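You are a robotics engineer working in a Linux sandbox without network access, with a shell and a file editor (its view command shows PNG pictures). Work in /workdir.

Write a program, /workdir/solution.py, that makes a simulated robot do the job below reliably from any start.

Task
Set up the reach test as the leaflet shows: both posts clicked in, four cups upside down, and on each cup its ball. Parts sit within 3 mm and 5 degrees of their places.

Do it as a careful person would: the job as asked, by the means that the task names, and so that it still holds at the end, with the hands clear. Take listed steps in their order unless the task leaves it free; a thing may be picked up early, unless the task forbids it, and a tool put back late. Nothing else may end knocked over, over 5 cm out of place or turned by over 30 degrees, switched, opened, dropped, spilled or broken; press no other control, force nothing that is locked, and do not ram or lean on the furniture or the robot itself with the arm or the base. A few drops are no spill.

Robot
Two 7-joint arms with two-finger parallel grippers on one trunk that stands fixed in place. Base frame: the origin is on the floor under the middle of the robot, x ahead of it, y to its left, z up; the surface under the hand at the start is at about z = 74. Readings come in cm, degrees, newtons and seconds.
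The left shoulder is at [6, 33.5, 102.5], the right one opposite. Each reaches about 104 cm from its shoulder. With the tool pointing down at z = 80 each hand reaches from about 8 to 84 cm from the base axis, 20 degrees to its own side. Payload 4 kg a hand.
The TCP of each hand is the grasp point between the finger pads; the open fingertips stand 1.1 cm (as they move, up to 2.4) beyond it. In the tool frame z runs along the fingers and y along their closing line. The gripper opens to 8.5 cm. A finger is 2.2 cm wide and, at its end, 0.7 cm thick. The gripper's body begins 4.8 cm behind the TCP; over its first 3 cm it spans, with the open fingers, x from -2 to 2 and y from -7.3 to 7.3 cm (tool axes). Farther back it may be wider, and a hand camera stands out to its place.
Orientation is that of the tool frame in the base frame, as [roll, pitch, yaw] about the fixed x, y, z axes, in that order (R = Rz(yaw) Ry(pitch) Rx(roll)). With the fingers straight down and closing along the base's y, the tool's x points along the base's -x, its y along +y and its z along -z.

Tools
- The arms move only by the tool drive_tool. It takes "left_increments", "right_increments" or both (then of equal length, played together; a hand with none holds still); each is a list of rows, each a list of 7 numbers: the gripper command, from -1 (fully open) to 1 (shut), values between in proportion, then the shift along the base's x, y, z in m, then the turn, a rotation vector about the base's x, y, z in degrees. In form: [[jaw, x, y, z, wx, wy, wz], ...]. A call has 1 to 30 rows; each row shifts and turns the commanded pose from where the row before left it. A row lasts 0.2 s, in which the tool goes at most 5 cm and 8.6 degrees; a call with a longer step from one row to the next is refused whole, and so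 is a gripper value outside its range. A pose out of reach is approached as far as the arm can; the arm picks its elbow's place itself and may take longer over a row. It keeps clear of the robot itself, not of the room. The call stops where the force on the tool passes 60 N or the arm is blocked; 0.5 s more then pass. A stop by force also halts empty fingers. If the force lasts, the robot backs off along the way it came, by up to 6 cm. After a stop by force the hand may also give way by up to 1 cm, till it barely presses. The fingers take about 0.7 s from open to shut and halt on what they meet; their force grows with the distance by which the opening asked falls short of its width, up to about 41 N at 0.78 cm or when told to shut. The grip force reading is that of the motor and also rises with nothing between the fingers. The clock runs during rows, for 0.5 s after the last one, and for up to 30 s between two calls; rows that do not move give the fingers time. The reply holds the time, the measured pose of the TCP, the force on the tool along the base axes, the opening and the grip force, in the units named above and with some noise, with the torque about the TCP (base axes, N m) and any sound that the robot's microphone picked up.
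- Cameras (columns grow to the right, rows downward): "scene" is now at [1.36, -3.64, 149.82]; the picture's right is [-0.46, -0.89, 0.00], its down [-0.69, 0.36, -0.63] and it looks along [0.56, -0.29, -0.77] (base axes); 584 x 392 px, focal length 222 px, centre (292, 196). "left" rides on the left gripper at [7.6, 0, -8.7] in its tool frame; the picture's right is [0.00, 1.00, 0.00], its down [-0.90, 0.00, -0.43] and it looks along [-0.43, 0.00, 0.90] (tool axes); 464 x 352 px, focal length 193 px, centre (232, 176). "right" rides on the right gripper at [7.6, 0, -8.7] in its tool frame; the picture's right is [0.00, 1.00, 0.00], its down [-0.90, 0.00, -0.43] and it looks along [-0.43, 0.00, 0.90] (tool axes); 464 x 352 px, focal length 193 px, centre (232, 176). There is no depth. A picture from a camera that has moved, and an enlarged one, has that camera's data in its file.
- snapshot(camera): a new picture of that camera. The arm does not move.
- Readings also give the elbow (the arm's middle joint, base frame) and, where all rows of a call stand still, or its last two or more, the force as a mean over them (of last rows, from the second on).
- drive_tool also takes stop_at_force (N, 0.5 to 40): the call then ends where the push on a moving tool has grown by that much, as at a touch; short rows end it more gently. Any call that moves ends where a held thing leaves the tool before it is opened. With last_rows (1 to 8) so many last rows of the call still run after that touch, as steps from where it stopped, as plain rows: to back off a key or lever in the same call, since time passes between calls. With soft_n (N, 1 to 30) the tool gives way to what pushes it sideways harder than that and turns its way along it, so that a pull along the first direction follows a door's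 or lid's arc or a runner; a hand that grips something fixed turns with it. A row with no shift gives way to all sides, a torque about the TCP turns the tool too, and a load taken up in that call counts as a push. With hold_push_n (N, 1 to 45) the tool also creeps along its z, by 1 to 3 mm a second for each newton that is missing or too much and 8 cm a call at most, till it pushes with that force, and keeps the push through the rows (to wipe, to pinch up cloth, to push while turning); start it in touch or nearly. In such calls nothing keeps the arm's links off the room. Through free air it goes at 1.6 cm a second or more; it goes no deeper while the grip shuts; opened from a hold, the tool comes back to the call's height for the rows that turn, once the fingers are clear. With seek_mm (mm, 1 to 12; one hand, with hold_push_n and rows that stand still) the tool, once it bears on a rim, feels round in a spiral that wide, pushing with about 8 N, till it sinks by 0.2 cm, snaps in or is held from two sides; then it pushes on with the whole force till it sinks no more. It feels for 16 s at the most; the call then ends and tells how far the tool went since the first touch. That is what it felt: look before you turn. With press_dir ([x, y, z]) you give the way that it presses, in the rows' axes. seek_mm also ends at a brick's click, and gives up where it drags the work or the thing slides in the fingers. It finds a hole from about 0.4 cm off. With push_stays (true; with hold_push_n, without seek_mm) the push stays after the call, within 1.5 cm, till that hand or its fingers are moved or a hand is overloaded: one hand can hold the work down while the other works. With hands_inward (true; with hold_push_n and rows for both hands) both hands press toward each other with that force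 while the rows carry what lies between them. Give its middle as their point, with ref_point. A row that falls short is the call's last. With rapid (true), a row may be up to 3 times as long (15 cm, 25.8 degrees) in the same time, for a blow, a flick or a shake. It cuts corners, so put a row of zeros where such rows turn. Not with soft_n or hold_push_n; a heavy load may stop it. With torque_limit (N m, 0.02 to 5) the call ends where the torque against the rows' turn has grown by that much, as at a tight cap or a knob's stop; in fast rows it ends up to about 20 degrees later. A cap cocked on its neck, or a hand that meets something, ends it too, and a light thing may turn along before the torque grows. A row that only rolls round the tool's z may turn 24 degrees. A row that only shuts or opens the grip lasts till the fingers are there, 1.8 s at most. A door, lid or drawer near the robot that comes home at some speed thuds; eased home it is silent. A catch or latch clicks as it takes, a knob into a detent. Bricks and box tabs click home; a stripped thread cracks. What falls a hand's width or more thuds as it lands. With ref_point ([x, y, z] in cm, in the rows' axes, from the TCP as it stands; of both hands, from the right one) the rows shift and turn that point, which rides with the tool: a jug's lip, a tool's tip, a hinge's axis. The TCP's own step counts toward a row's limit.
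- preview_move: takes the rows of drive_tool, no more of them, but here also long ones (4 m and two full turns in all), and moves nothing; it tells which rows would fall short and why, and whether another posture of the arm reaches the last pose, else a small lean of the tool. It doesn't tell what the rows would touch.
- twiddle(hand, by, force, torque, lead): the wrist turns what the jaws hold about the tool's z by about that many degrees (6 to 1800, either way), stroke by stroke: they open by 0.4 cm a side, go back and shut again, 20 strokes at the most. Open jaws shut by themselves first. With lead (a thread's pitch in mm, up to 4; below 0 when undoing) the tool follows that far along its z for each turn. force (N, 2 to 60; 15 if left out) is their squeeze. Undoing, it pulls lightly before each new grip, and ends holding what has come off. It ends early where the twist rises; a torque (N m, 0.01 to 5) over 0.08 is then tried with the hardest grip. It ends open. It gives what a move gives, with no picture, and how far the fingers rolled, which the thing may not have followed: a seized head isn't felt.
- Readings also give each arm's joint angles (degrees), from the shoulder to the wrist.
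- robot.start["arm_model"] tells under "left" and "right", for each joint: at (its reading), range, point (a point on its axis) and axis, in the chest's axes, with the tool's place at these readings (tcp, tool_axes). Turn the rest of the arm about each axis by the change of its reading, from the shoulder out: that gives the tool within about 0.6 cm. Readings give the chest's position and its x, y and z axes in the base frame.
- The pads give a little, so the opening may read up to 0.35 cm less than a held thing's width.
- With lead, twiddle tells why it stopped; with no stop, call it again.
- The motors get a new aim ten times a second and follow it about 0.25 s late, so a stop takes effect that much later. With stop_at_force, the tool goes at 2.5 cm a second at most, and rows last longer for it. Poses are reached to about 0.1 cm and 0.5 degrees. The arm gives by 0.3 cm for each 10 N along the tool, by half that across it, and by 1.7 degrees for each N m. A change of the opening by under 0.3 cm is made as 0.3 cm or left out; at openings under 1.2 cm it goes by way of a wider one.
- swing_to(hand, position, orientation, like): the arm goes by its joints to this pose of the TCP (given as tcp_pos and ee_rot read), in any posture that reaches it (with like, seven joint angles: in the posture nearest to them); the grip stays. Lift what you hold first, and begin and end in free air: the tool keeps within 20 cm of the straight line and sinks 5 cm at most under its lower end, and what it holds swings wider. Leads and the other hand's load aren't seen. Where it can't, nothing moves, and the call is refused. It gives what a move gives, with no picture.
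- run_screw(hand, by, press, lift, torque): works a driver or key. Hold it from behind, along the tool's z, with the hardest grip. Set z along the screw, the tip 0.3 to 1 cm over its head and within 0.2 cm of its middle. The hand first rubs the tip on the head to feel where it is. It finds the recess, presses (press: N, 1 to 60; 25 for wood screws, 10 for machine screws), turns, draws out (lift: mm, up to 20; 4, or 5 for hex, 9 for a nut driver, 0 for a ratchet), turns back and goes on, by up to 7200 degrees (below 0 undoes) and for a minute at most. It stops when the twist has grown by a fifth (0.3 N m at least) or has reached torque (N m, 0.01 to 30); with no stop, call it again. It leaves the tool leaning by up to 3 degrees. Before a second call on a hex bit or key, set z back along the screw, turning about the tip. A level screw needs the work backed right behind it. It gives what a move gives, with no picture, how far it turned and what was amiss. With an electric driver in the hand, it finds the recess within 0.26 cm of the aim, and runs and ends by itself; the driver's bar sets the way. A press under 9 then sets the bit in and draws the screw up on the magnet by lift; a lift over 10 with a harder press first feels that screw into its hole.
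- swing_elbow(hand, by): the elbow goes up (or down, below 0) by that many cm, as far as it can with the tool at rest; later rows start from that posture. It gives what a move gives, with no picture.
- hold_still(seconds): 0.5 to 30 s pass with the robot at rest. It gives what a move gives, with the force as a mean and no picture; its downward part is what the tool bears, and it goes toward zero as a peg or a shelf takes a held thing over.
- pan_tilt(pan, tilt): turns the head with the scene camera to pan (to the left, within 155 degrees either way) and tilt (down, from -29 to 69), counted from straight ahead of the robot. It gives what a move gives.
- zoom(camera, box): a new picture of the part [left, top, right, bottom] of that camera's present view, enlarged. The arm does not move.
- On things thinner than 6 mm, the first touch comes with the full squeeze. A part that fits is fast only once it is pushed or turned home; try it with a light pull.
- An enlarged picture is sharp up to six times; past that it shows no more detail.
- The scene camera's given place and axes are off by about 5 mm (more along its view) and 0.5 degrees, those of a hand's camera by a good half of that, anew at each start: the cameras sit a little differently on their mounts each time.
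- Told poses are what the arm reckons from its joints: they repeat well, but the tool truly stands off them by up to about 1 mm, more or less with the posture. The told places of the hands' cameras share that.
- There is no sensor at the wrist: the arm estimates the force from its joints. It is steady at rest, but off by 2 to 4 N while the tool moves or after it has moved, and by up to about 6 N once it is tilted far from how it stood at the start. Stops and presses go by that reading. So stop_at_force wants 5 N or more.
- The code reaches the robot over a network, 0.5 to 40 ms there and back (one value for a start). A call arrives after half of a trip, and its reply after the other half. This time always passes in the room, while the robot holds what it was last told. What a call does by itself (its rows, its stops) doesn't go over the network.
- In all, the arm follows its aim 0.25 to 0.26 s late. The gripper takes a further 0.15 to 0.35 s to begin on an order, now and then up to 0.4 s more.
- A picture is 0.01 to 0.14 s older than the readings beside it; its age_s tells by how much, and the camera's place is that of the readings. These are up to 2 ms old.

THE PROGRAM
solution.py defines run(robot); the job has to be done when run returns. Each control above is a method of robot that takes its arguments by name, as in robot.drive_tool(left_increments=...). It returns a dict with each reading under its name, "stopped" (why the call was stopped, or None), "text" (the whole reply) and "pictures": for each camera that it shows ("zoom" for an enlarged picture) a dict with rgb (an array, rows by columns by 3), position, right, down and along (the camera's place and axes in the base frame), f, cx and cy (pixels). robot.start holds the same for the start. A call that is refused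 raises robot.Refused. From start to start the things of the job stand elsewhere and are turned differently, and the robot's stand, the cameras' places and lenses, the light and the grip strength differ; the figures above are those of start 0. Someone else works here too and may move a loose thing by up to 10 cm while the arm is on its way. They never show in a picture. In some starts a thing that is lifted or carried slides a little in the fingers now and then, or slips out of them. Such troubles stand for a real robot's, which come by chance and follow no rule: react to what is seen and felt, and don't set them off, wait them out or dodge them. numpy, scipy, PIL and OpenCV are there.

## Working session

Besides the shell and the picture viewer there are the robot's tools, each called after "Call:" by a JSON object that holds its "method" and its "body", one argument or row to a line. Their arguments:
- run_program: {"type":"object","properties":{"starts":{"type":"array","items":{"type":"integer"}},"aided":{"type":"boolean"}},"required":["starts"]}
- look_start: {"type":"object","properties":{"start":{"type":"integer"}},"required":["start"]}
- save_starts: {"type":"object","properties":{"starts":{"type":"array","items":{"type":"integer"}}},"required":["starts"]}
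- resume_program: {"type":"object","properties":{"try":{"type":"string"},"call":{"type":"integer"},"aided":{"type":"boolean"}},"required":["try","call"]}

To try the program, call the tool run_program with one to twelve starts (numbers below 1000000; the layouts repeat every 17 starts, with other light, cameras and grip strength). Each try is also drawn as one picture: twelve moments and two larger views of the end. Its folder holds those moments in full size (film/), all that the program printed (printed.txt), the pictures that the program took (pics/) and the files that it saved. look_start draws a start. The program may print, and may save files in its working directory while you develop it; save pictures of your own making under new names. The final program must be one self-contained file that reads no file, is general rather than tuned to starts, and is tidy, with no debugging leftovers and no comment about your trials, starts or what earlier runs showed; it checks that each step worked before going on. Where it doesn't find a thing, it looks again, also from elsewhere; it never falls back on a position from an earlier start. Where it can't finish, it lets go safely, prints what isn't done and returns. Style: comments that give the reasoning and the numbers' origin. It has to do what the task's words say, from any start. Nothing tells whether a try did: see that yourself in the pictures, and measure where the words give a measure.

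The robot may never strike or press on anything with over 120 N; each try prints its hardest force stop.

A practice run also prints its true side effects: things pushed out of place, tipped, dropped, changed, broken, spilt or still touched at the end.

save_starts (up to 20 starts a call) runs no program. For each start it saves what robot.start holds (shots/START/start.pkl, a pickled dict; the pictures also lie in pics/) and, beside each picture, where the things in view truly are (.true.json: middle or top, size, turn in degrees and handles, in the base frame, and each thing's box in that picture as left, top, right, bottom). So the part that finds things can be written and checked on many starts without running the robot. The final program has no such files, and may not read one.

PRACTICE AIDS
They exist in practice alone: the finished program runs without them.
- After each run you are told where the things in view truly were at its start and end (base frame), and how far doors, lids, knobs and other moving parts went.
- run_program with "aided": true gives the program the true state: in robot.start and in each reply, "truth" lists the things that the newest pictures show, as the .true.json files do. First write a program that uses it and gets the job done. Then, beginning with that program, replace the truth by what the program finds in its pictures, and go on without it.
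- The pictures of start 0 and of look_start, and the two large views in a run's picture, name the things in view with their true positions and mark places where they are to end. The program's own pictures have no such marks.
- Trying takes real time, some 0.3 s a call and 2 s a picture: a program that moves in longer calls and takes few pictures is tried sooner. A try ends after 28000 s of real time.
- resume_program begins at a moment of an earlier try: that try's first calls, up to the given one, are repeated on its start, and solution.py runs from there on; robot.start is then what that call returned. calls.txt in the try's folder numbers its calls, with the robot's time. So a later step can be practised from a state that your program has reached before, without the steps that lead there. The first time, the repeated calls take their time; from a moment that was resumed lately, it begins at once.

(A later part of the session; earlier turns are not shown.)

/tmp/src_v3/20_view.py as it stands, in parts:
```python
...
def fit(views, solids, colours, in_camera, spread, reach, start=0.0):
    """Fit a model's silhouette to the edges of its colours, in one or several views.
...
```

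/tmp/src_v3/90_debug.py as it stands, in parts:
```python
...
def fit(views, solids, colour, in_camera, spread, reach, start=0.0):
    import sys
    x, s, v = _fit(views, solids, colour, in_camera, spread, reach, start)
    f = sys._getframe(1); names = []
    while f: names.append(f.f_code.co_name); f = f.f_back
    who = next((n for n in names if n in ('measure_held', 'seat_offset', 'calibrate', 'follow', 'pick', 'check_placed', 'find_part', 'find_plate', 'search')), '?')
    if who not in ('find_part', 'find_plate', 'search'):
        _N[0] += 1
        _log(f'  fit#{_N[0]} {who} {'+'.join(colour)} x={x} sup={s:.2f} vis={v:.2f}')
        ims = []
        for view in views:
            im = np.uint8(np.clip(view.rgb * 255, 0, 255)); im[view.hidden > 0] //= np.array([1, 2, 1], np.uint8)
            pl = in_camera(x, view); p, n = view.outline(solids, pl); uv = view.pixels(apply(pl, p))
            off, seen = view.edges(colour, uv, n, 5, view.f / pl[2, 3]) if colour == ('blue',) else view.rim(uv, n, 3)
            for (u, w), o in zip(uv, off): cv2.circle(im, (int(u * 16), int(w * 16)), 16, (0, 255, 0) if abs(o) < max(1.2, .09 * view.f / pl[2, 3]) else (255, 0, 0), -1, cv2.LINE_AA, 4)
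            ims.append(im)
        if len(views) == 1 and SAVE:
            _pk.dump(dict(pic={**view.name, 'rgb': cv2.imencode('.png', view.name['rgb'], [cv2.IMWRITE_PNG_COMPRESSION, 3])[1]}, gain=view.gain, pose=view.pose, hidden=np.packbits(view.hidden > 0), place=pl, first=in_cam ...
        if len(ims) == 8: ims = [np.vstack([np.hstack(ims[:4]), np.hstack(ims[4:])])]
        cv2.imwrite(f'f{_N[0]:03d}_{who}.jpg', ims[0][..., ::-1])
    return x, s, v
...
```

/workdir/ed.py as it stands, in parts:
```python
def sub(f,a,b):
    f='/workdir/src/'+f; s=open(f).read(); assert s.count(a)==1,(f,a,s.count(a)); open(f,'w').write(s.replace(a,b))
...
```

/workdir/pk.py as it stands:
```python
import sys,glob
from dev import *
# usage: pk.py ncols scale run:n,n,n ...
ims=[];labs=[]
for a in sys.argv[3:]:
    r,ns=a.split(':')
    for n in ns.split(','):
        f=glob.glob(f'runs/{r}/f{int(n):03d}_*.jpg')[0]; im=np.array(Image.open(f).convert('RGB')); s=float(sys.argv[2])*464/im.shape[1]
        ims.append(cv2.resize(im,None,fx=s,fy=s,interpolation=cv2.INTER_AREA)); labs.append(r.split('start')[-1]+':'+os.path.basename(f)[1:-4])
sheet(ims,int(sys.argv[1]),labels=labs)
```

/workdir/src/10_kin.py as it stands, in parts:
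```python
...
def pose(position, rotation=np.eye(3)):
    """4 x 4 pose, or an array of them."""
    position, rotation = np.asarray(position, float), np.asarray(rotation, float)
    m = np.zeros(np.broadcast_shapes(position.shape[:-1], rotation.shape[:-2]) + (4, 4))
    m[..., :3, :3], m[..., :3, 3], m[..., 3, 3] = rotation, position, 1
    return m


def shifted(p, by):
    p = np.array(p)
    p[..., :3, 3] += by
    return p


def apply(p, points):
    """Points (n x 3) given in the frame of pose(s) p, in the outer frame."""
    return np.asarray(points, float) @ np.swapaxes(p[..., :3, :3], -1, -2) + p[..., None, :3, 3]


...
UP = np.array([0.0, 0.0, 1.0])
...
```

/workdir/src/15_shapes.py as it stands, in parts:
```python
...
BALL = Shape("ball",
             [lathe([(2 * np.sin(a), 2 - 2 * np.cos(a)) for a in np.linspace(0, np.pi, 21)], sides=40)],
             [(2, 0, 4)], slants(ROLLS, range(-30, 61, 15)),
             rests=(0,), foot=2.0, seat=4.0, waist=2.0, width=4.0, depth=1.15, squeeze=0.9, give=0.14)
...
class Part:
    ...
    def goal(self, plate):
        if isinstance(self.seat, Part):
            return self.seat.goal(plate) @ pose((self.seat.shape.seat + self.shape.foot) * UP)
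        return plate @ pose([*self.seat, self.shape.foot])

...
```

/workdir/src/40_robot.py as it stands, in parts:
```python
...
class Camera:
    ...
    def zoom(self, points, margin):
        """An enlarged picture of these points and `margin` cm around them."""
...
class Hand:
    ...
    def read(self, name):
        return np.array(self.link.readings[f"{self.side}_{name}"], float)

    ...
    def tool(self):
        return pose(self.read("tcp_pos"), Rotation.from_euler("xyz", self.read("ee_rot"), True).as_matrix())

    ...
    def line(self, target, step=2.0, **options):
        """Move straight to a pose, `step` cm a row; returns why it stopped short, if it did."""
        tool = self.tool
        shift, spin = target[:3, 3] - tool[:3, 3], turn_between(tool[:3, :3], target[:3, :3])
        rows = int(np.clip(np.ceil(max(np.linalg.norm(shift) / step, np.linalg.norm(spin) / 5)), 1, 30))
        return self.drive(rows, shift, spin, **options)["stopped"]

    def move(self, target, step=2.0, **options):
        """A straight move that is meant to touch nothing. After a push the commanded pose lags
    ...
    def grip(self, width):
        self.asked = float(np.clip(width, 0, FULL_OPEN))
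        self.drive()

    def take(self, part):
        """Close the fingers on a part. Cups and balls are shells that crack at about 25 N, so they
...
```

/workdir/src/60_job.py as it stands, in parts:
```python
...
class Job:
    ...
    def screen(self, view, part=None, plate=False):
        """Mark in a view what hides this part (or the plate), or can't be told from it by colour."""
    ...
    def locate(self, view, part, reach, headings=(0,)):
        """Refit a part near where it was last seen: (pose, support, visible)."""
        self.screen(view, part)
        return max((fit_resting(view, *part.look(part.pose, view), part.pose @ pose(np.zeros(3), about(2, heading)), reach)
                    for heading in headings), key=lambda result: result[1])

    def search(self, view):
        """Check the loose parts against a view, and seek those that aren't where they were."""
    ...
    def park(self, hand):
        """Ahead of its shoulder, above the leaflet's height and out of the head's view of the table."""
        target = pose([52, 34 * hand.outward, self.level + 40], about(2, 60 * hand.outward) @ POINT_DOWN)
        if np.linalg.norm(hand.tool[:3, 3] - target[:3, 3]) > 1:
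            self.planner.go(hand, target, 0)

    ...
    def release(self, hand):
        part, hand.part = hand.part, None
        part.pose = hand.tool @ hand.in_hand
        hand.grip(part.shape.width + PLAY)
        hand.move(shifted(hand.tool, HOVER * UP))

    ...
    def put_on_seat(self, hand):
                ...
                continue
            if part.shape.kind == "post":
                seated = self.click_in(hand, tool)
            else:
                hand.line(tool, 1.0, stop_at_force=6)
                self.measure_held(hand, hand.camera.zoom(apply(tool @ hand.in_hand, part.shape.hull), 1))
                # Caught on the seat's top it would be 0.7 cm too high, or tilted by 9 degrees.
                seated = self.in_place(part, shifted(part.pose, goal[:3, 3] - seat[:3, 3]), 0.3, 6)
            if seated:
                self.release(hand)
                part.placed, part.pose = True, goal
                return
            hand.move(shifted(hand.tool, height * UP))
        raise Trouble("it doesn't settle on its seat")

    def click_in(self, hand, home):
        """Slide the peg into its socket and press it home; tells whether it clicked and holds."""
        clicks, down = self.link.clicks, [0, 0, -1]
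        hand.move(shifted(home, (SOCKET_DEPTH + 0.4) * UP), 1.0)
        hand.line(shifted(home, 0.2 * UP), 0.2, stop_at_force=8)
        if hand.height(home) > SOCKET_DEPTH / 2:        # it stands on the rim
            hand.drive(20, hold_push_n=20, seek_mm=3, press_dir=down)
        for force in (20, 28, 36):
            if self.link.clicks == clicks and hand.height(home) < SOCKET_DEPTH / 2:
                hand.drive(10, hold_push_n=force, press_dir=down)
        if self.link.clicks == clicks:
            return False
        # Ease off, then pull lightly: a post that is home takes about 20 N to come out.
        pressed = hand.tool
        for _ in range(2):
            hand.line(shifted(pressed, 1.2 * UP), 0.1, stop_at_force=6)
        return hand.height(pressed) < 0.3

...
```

```bash
cd /workdir; cat > t_err.py <<'EOF'
import re,sys,glob,numpy as np
np.set_printoptions(precision=2,suppress=True)
def vec(s): return np.array([float(v) for v in s.split()])
rows={'ball':[],'cup':[]}
for run in sorted(g for a in sys.argv[1:] for g in glob.glob('runs/'+a+'*')):
    L=open(run+'/printed.txt').read().split('\n'); cur=None
    for l in L:
        m=re.search(r'choose (\w+) (ball|cup) at.*seated=True',l)
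        if m: cur=dict(col=m[1],kind=m[2],held=[],seat=None,way=None); continue
        if 'choose' in l or re.match(r'[A-Z]\w+ \w+:',l): cur=None
        if not cur: continue
        m=re.search(r'way (\w+) \[(.*?)\] roll (\S+) lean (\S+)',l)
        if m and cur['seat'] is None: cur['way']=(m[1],float(m[3]),float(m[4]))
        m=re.search(r'(measure_held|seat_offset|check_placed) (\S+) x=\[(.*?)\] sup=(\S+)',l)
        if not m: continue
        x=vec(m[3])
        if m[1]=='measure_held': cur['held'].append(x)
        elif m[1]=='seat_offset': cur['seat']=x
        elif cur['seat'] is not None:
            r=np.radians(cur['way'][1]); R=np.array([[np.cos(r),-np.sin(r)],[np.sin(r),np.cos(r)]])@np.diag([-1,1])
            rows[cur['kind']].append(np.r_[x[:2]@R,cur['seat'][:2]@R,cur['seat'][2],cur['held'][-1][:3],x[:2]])
            if cur['kind']=='ball': print(run[5:],f"{cur['col']:6}",cur['way'][0][0],f"r{cur['way'][1]:4.0f} l{cur['way'][2]:3.0f}",'err',x[:2]@R,'seat',cur['seat'][:2]@R,'last',cur['held'][-1][:3],'world',x[:2])
            cur=None
for k,v in rows.items():
    v=np.array(v); print(k,len(v),'mean',v.mean(0),'\n  sd',v.std(0),'max',np.hypot(*v[:,:2].T).max()); print('  corr x',np.corrcoef(v.T)[0],'\n  corr y',np.corrcoef(v.T)[1])
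EOF
python t_err.py 040 041 045
```

```text
040_start7 blue   r r -45 l 15 err [-0.01 -0.04] seat [0.04 0.04] last [ 0.06 -0.01 -0.06] world [-0.02 -0.04]
040_start7 pink   r r -60 l 15 err [-0.05 -0.12] seat [0.02 0.05] last [ 0.07 -0.02 -0.04] world [-0.08 -0.1 ]
040_start7 white  r r 105 l -0 err [-0.01  0.04] seat [-0.03  0.15] last [ 0.09  0.04 -0.12] world [-0.04  0.  ]
040_start7 yellow r r -15 l -0 err [-0.08 -0.17] seat [0.06 0.09] last [-0.04  0.    0.02] world [ 0.03 -0.18]
041_start200 blue   r r  90 l 15 err [-0.02  0.05] seat [0.04 0.03] last [ 0.06 -0.01  0.03] world [-0.05  0.02]
041_start200 pink   r r 105 l -0 err [-0.01  0.07] seat [0.06 0.12] last [ 0.08 -0.01 -0.09] world [-0.07 -0.01]
041_start200 white  r r-165 l -0 err [-0.05 -0.08] seat [0.06 0.04] last [-0.01 -0.01 -0.04] world [-0.07  0.06]
041_start200 yellow r r -90 l -0 err [-0.09 -0.  ] seat [0.02 0.  ] last [-0.04  0.    0.04] world [ 0.   -0.09]
041_start201 blue   r r -45 l 15 err [ 0.09 -0.12] seat [ 0.1  -0.01] last [-0.   -0.03 -0.03] world [-0.15 -0.02]
041_start201 pink   r r-180 l -0 err [-0.12 -0.06] seat [-0.14  0.04] last [0.04 0.01 0.02] world [-0.12  0.06]
041_start201 white  r r 150 l -0 err [-0.18 -0.08] seat [-0.01  0.12] last [ 0.01 -0.    0.01] world [-0.11  0.16]
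041_start201 white  r r 165 l -0 err [-0.21 -0.05] seat [-0.06  0.14] last [-0.01 -0.02  0.03] world [-0.19  0.1 ]
041_start201 white  r r 105 l -0 err [-0.01  0.02] seat [0.03 0.12] last [ 0.06  0.04 -0.03] world [-0.02  0.01]
041_start201 yellow r r  90 l -0 err [ 0.03 -0.14] seat [0.07 0.11] last [ 0.1  -0.02 -0.08] world [ 0.14 -0.03]
041_start202 blue   r r -90 l -0 err [-0.04 -0.04] seat [-0.03 -0.  ] last [ 0.05  0.03 -0.02] world [-0.04 -0.04]
041_start202 pink   r r -60 l -0 err [-0.03  0.03] seat [ 0.03 -0.03] last [ 0.03 -0.02  0.01] world [ 0.04 -0.01]
041_start202 white  r r 105 l -0 err [-0.02 -0.05] seat [0.09 0.1 ] last [ 0.08  0.01 -0.12] world [0.04 0.03]
041_start202 yellow r r -90 l -0 err [0.01 0.02] seat [0.01 0.06] last [-0.03 -0.   -0.03] world [0.02 0.01]
041_start203 blue   r r  75 l -0 err [0.01 0.05] seat [0.03 0.06] last [ 0.03 -0.04 -0.01] world [-0.05 -0.  ]
041_start203 pink   r r-150 l -0 err [-0.06 -0.08] seat [-0.07  0.11] last [ 0.03  0.01 -0.01] world [-0.09  0.04]
041_start203 white  r r 165 l -0 err [-0.25 -0.14] seat [0.06 0.02] last [-0.02  0.01  0.05] world [-0.21  0.2 ]
041_start203 white  r r -30 l -0 err [ 0.03 -0.03] seat [-0.01 -0.02] last [-0.05  0.03  0.01] world [-0.04 -0.01]
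041_start203 yellow r r -90 l -0 err [ 0.06 -0.02] seat [-0.02  0.06] last [ 0.02 -0.07  0.01] world [-0.02  0.06]
041_start204 blue   r r-165 l -0 err [0.03 0.04] seat [ 0.05 -0.06] last [ 0.01  0.02 -0.  ] world [ 0.04 -0.03]
041_start204 pink   r r 180 l -0 err [-0.11  0.02] seat [0.12 0.23] last [-0.01  0.1  -0.02] world [-0.11 -0.02]
041_start204 white  r r  75 l -0 err [-0.12 -0.03] seat [ 0.01 -0.  ] last [-0.   -0.02  0.03] world [0.06 0.11]
041_start204 yellow r r  90 l -0 err [ 0.07 -0.05] seat [ 0.05 -0.06] last [ 0.11  0.02 -0.11] world [ 0.05 -0.07]
045_start205 blue   r r-135 l -0 err [ 0.01 -0.02] seat [ 0.01 -0.07] last [-0.02 -0.01  0.01] world [-0.01  0.02]
045_start205 pink   r r 165 l -0 err [-0.21 -0.29] seat [0.1 0.1] last [ 0.03  0.04 -0.03] world [-0.13  0.33]
045_start205 pink   r r -75 l -0 err [0.01 0.02] seat [ 0.01 -0.04] last [0.   0.01 0.04] world [0.02 0.02]
045_start205 white  r r-180 l -0 err [-0.2   0.04] seat [ 0.02 -0.12] last [-0.04 -0.    0.02] world [-0.2  -0.04]
045_start205 white  r r-180 l -0 err [-0.24 -0.  ] seat [-0.01 -0.17] last [-0.03  0.01  0.03] world [-0.24 -0.  ]
045_start205 white  r r-180 l -0 err [-0.14  0.01] seat [ 0.   -0.14] last [-0.01 -0.   -0.02] world [-0.14 -0.01]
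045_start205 yellow r r -90 l -0 err [-0.03  0.12] seat [0.03 0.02] last [-0.04 -0.01  0.05] world [ 0.12 -0.03]
ball 34 mean [-0.06 -0.03  0.02  0.03  0.04  0.02  0.   -0.01 -0.05  0.01] 
  sd [0.09 0.08 0.05 0.09 0.04 0.04 0.03 0.05 0.09 0.09] max 0.354682957019364
  corr x [ 1.    0.26  0.16  0.06  0.19  0.38 -0.22 -0.42  0.66 -0.48] 
  corr y [ 0.26  1.   -0.18 -0.2   0.29 -0.09 -0.02  0.11  0.2  -0.39]
cup 26 mean [-0.02 -0.    0.04 -0.04  0.   -0.02 -0.    0.01  0.02  0.  ] 
  sd [0.09 0.04 0.09 0.12 0.07 0.04 0.03 0.07 0.06 0.07] max 0.15132745950421556
  corr x [ 1.    0.13 -0.18 -0.04  0.24  0.42 -0.15  0.04 -0.6   0.84] 
  corr y [ 0.13  1.   -0.38 -0.14  0.36  0.31  0.44 -0.49  0.28  0.41]
```

```bash
cd /workdir; grep -v '^\s*$' runs/045_start205/printed.txt | awk '/choose pink ball/{f=1} f' | grep -v -E " way |check_placed (blue|black|yellow|purple)" | sed -E 's/ +/ /g; s/ \([0-9.]+\)$//' | cut -c1-120 | sed -n '1,9p;19,38p'
```

```text
[275 508s] choose pink ball at [ 36.61 -31.22 76.15] tilt 0 seated=True cost 5.8 right [ 36.97 -30.79 77.13] roll -130 l
[279 518s] fit#59 follow pink+red x=[ 0.03 0.15 -0.04 -0.16 0.05 1.37] sup=1.00 vis=1.00
[282 521s] fit#60 pick pink+red x=[-0.03 0.01 -0.01 -0.09 0.08 0.21] sup=1.00 vis=1.00
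[283 523s] grip 3.10 -> 3.45 F 10.7
[287 529s] fit#61 measure_held pink+red x=[-0.07 -0.25 0.12 0.04 1.4 -0.16 0.01] sup=1.00 vis=0.72
[287 529s] fit#62 seat_offset black x=[ 0.07 -0.12 0. ] sup=0.51 vis=0.74
[289 532s] drive_tool right z 90.74 F [-0.4, 0.2, -1.3] stopped: None []
[290 532s] fit#63 measure_held pink+red x=[ 0.03 0.04 -0.03 -0.09 0.65 0.01 -0. ] sup=1.00 vis=0.74
[296 543s] fit#64 check_placed pink+red x=[-0.13 0.33 -0. -0. -0.01 1.92] sup=0.98 vis=1.00
[310 561s] fit#73 measure_held pink+red x=[ 0. 0.01 0.04 0.04 0.53 -0.47 0. ] sup=1.00 vis=0.73
[315 565s] fit#74 check_placed pink+red x=[ 0.02 0.02 0.01 0.01 -0. 0.43] sup=0.98 vis=1.00
[315 565s] fit#77 check_placed pink+red x=[-0.01 0. -0. -0.01 -0.05 0.91] sup=0.97 vis=1.00
[315 565s] choose white ball at [ 46.86 -28.7 76.15] tilt 0 seated=True cost 5.7 right [ 47.15 -28.78 77.24] roll 164 le
[319 577s] fit#78 follow white x=[ 0.1 0.13 0.03 0.03 -0.01 0.17] sup=0.97 vis=1.00
[323 582s] fit#79 pick white x=[ 0.02 0.02 -0.06 0.03 0.02 1.28] sup=0.94 vis=1.00
[324 584s] grip 3.10 -> 3.45 F 11.3
[329 590s] fit#80 measure_held white x=[ 0.09 -0.17 0.07 -0.13 0.57 0.32 0.06] sup=0.89 vis=0.71
[329 590s] fit#81 seat_offset pink+red x=[0.02 0.12 0.04] sup=0.86 vis=0.71
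[331 593s] drive_tool right z 83.02 F [-0.1, 0.9, -1.9] stopped: None []
[332 593s] fit#82 measure_held white x=[-0.04 -0. 0.02 -0.24 0.94 0.12 0.03] sup=0.98 vis=0.72
[338 605s] fit#83 check_placed white x=[-0.2 -0.04 0. -0.02 -0. 6.41] sup=1.00 vis=1.00
The white ball isn't seen in its place.
[338 605s] fit#84 check_placed pink+red x=[0. 0. 0.01 0. 0. 0.01] sup=1.00 vis=1.00
[338 605s] fit#87 check_placed pink+red x=[ 0.02 -0.01 0. -0.02 0.02 -2.49] sup=0.95 vis=0.65
[338 605s] choose white ball at [57.59 -8.18 81.75] tilt 0 seated=True cost 8.4 right [57.59 -8.18 82.89] roll -173 lean
[342 618s] fit#88 follow white x=[0.09 0.1 0.01 0.02 0.06 0.22] sup=1.00 vis=1.00
[345 622s] fit#89 pick white x=[ 0.02 0.04 -0.04 0. -0.02 1.13] sup=0.98 vis=1.00
[346 624s] grip 3.10 -> 3.45 F 11.1
[351 628s] fit#90 measure_held white x=[ 0.04 -0.24 0.06 -0.01 0.21 0.3 0.07] sup=0.94 vis=0.72
```

```bash
cd /workdir; python pk.py 3 0.85 045_start205:61,62,63,80,81,82
```

```text
(no output)
```

View /workdir/v/a.png

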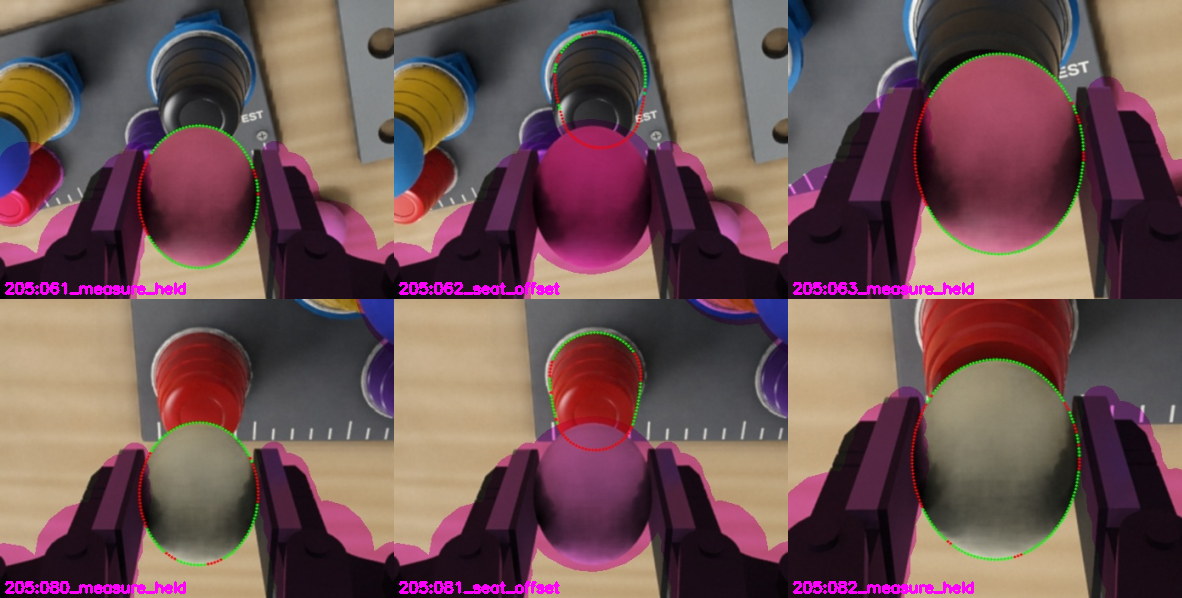

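```bash
cd /workdir; sed -n '/^33[0-3] /p' runs/045_start205/calls.txt; ls runs/045_start205/state3*; cat > resume.txt <<'EOF'
045_start205/state315.pkl
h=job.hands[1]; part=job.parts[8]; h.asked=3.1; part.pose=part.goal(job.plate); G=part.pose
def look(m):
    v=job.head.zoom(apply(G,part.shape.hull),2); part.pose=G
    t=[t['centre'] for t in job.link.readings['truth'] if np.linalg.norm(np.array(t['centre'])-G[:3,3])<1]
    job.screen(v,part)
    sq=h.tool[:3,:3]@np.diag([1,min(h.opening/4,1),1])@h.tool[:3,:3].T
    x,s,vis=fit([v],part.shape.solids,('white',),lambda x,view:np.linalg.inv(view.pose)@pose(G[:3,3]+x,sq),[.3,.3,.05],0.4)
    print(m,h.opening,x,round(s,2),round(vis,2),t,G[:3,3])
look('held'); h.grip(3.6); look('3.6'); h.grip(4.1); look('4.1'); h.grip(5.6); look('open'); h.move(shifted(h.tool,6*UP)); look('up'); job.park(h); look('parked')
EOF
```

```text
330 591.5 s drive_tool
331 593.2 s drive_tool
332 593.3 s zoom
333 594.7 s drive_tool
runs/045_start205/state315.pkl
runs/045_start205/state338.pkl
runs/045_start205/state360.pkl
runs/045_start205/state381.pkl
```

Call:
{"method": "resume_program", "body": {
  "try": "045_start205",
  "call": 332,
  "aided": true
}}

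```text
start 205: the program ran to its end; ended at 614 s after 13 calls; force stops 0; side effects: none; picture: runs/046_start205/film.png
truly, at the start (base frame, cm): target cup middle [53.4, -0.3, 76.2], turned 87.0 degrees; target ball middle [46.9, -28.7, 76.0], turned -156.0 degrees; target cup middle [74.3, 4.6, 76.2], turned 65.0 degrees; target ball middle [46.4, -9.9, 76.0], turned -173.0 degrees; target cup middle [61.1, 4.5, 76.2], turned 90.0 degrees; target ball middle [70.8, -44.2, 76.0], turned 80.0 degrees; target cup middle [63.3, 14.6, 76.2], turned 112.0 degrees; target ball middle [36.6, -31.2, 76.0], turned 83.0 degrees; short post middle [73.9, -4.0, 76.6], turned -145.0 degrees; tall post middle [69.7, -27.5, 75.9], turned -145.0 degrees; gripper finger middle [54.1, 24.0, 75.8], turned -90.0 degrees; gripper finger middle [58.9, 24.0, 75.8], turned -90.0 degrees; finger stand middle [56.5, 24.5, 74.7], turned -90.0 degrees; joint pin middle [53.9, 33.5, 74.8], turned -90.0 degrees; joint pin middle [53.9, 38.5, 74.8], turned -90.0 degrees; small servo middle [53.0, 43.5, 75.2], turned -90.0 degrees
truly, at the end (base frame, cm): target cup middle [57.8, -8.2, 77.4], turned 100.0 degrees; target ball middle [57.6, -8.2, 81.6], turned -139.0 degrees; target cup middle [78.2, -1.7, 76.0], turned 165.0 degrees; target ball middle [64.4, -13.4, 78.1], turned -169.0 degrees; target cup middle [57.9, -18.6, 77.4], turned 80.0 degrees; target ball middle [70.8, -44.2, 76.0], turned 80.0 degrees; target cup middle [78.4, -27.0, 76.0], turned -107.0 degrees; target ball middle [73.8, -30.1, 76.0], turned -103.0 degrees; short post middle [63.0, -19.9, 78.0], turned 138.0 degrees; tall post middle [70.4, -19.6, 78.3], turned -10.0 degrees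; gripper finger middle [54.1, 24.0, 75.8], turned -90.0 degrees; joint pin middle [53.9, 33.5, 74.8], turned -90.0 degrees; joint pin middle [53.9, 38.5, 74.8], turned -90.0 degrees; gripper finger middle [58.9, 24.0, 75.8], turned -90.0 degrees; small servo middle [53.0, 43.5, 75.2], turned -90.0 degrees; finger stand middle [56.5, 24.5, 74.7], turned -90.0 degrees
=0.35
held 3.45 [-0.28 -0.04 -0.  ] 1.0 0.35 [[57.6, -8.2, 81.6]] [57.79 -8.15 81.75]
[318 601s] grip 3.60 -> 3.72 F 2.8 (0.0)
[319 601s]   fit#2 ? white x=[-0.37 -0.03 -0.01] sup=1.00 vis=0.46
3.6 3.72 [-0.37 -0.03 -0.01] 1.0 0.46 [[57.6, -8.2, 81.5]] [57.79 -8.15 81.75]
[320 602s] grip 4.10 -> 4.08 F 0.0 (0.0)
[321 602s]   fit#3 ? white x=[-0.28 -0.04 -0.01] sup=1.00 vis=0.43
4.1 4.08 [-0.28 -0.04 -0.01] 1.0 0.43 [[57.6, -8.2, 81.6]] [57.79 -8.15 81.75]
[323 604s]   fit#4 ? white x=[-0.26 -0.04 -0.  ] sup=0.91 vis=0.77
open 5.56 [-0.26 -0.04 -0.  ] 0.91 0.77 [[57.6, -8.2, 81.6]] [57.79 -8.15 81.75]
[325 605s]   fit#5 ? white x=[-0.23 -0.04  0.01] sup=1.00 vis=1.00
up 5.56 [-0.23 -0.04  0.01] 1.0 1.0 [[57.6, -8.2, 81.6]] [57.79 -8.15 81.75]
[325 605s] way right [ 52.   -34.   114.15] roll -60 lean -0 sw 0 legs 2 (0.0)
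[328 614s]   fit#6 ? white x=[-0.23 -0.04  0.01] sup=1.00 vis=1.00
parked 5.56 [-0.23 -0.04  0.01] 1.0 1.0 [[57.6, -8.2, 81.6]] [57.79 -8.15 81.75]
[328 614s] placed 8
```

```bash
cd /workdir; grep -v '^\s*$' runs/046_start205/printed.txt | grep -v "^\[" | cut -c1-150; python pk.py 3 0.6 046_start205:1,4,6
```

```text
held 3.45 [-0.28 -0.04 -0.  ] 1.0 0.35 [[57.6, -8.2, 81.6]] [57.79 -8.15 81.75]
3.6 3.72 [-0.37 -0.03 -0.01] 1.0 0.46 [[57.6, -8.2, 81.5]] [57.79 -8.15 81.75]
4.1 4.08 [-0.28 -0.04 -0.01] 1.0 0.43 [[57.6, -8.2, 81.6]] [57.79 -8.15 81.75]
open 5.56 [-0.26 -0.04 -0.  ] 0.91 0.77 [[57.6, -8.2, 81.6]] [57.79 -8.15 81.75]
up 5.56 [-0.23 -0.04  0.01] 1.0 1.0 [[57.6, -8.2, 81.6]] [57.79 -8.15 81.75]
parked 5.56 [-0.23 -0.04  0.01] 1.0 1.0 [[57.6, -8.2, 81.6]] [57.79 -8.15 81.75]
```

View /workdir/v/a.png

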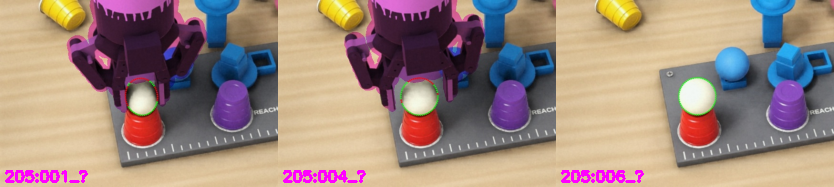

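```bash
cd /workdir; python - <<'EOF'
from ed import *
sub('60_job.py','''            if seated:
                self.release(hand)
                part.placed, part.pose = True, goal
                return
''','''            if seated:
                self.release(hand)
                if part.shape is BALL:
                    self.centre_ball(hand, part, tool)
                part.placed, part.pose = True, goal
                return
''')
sub('60_job.py','''    def click_in(self, hand, home):''','''    def centre_ball(self, hand, ball, tool):
        """A ball stays wherever in the dimple it is let go, and the hand's camera may err by 2 mm.
        Look from the head, and from the same tool pose move the ball by what is missing."""
        for _ in range(2):
            goal = ball.pose = ball.goal(self.plate)
            ball.pose, support, visible = self.locate(self.head.zoom(apply(goal, BALL.hull), 2), ball, 0.4)
            missing = (goal - ball.pose)[:3, 3] * [1, 1, 0]
            if visible < 0.6 or support < 0.7 or not 0.14 < np.linalg.norm(missing) < 0.5:
                return
            hand.move(tool, stop_at_force=8)
            hand.take(ball)
            for step in (0.5 * UP, missing):
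                tool = shifted(tool, step)
                hand.move(tool)
            tool = shifted(tool, -0.5 * UP)
            hand.line(tool, 0.5, stop_at_force=6)
            self.release(hand)

    def click_in(self, hand, home):''')
sub('90_debug.py',"('measure_held', 'seat_offset',","('centre_ball', 'measure_held', 'seat_offset',")
EOF
./mk.sh
```

```text
1705 solution.py
```

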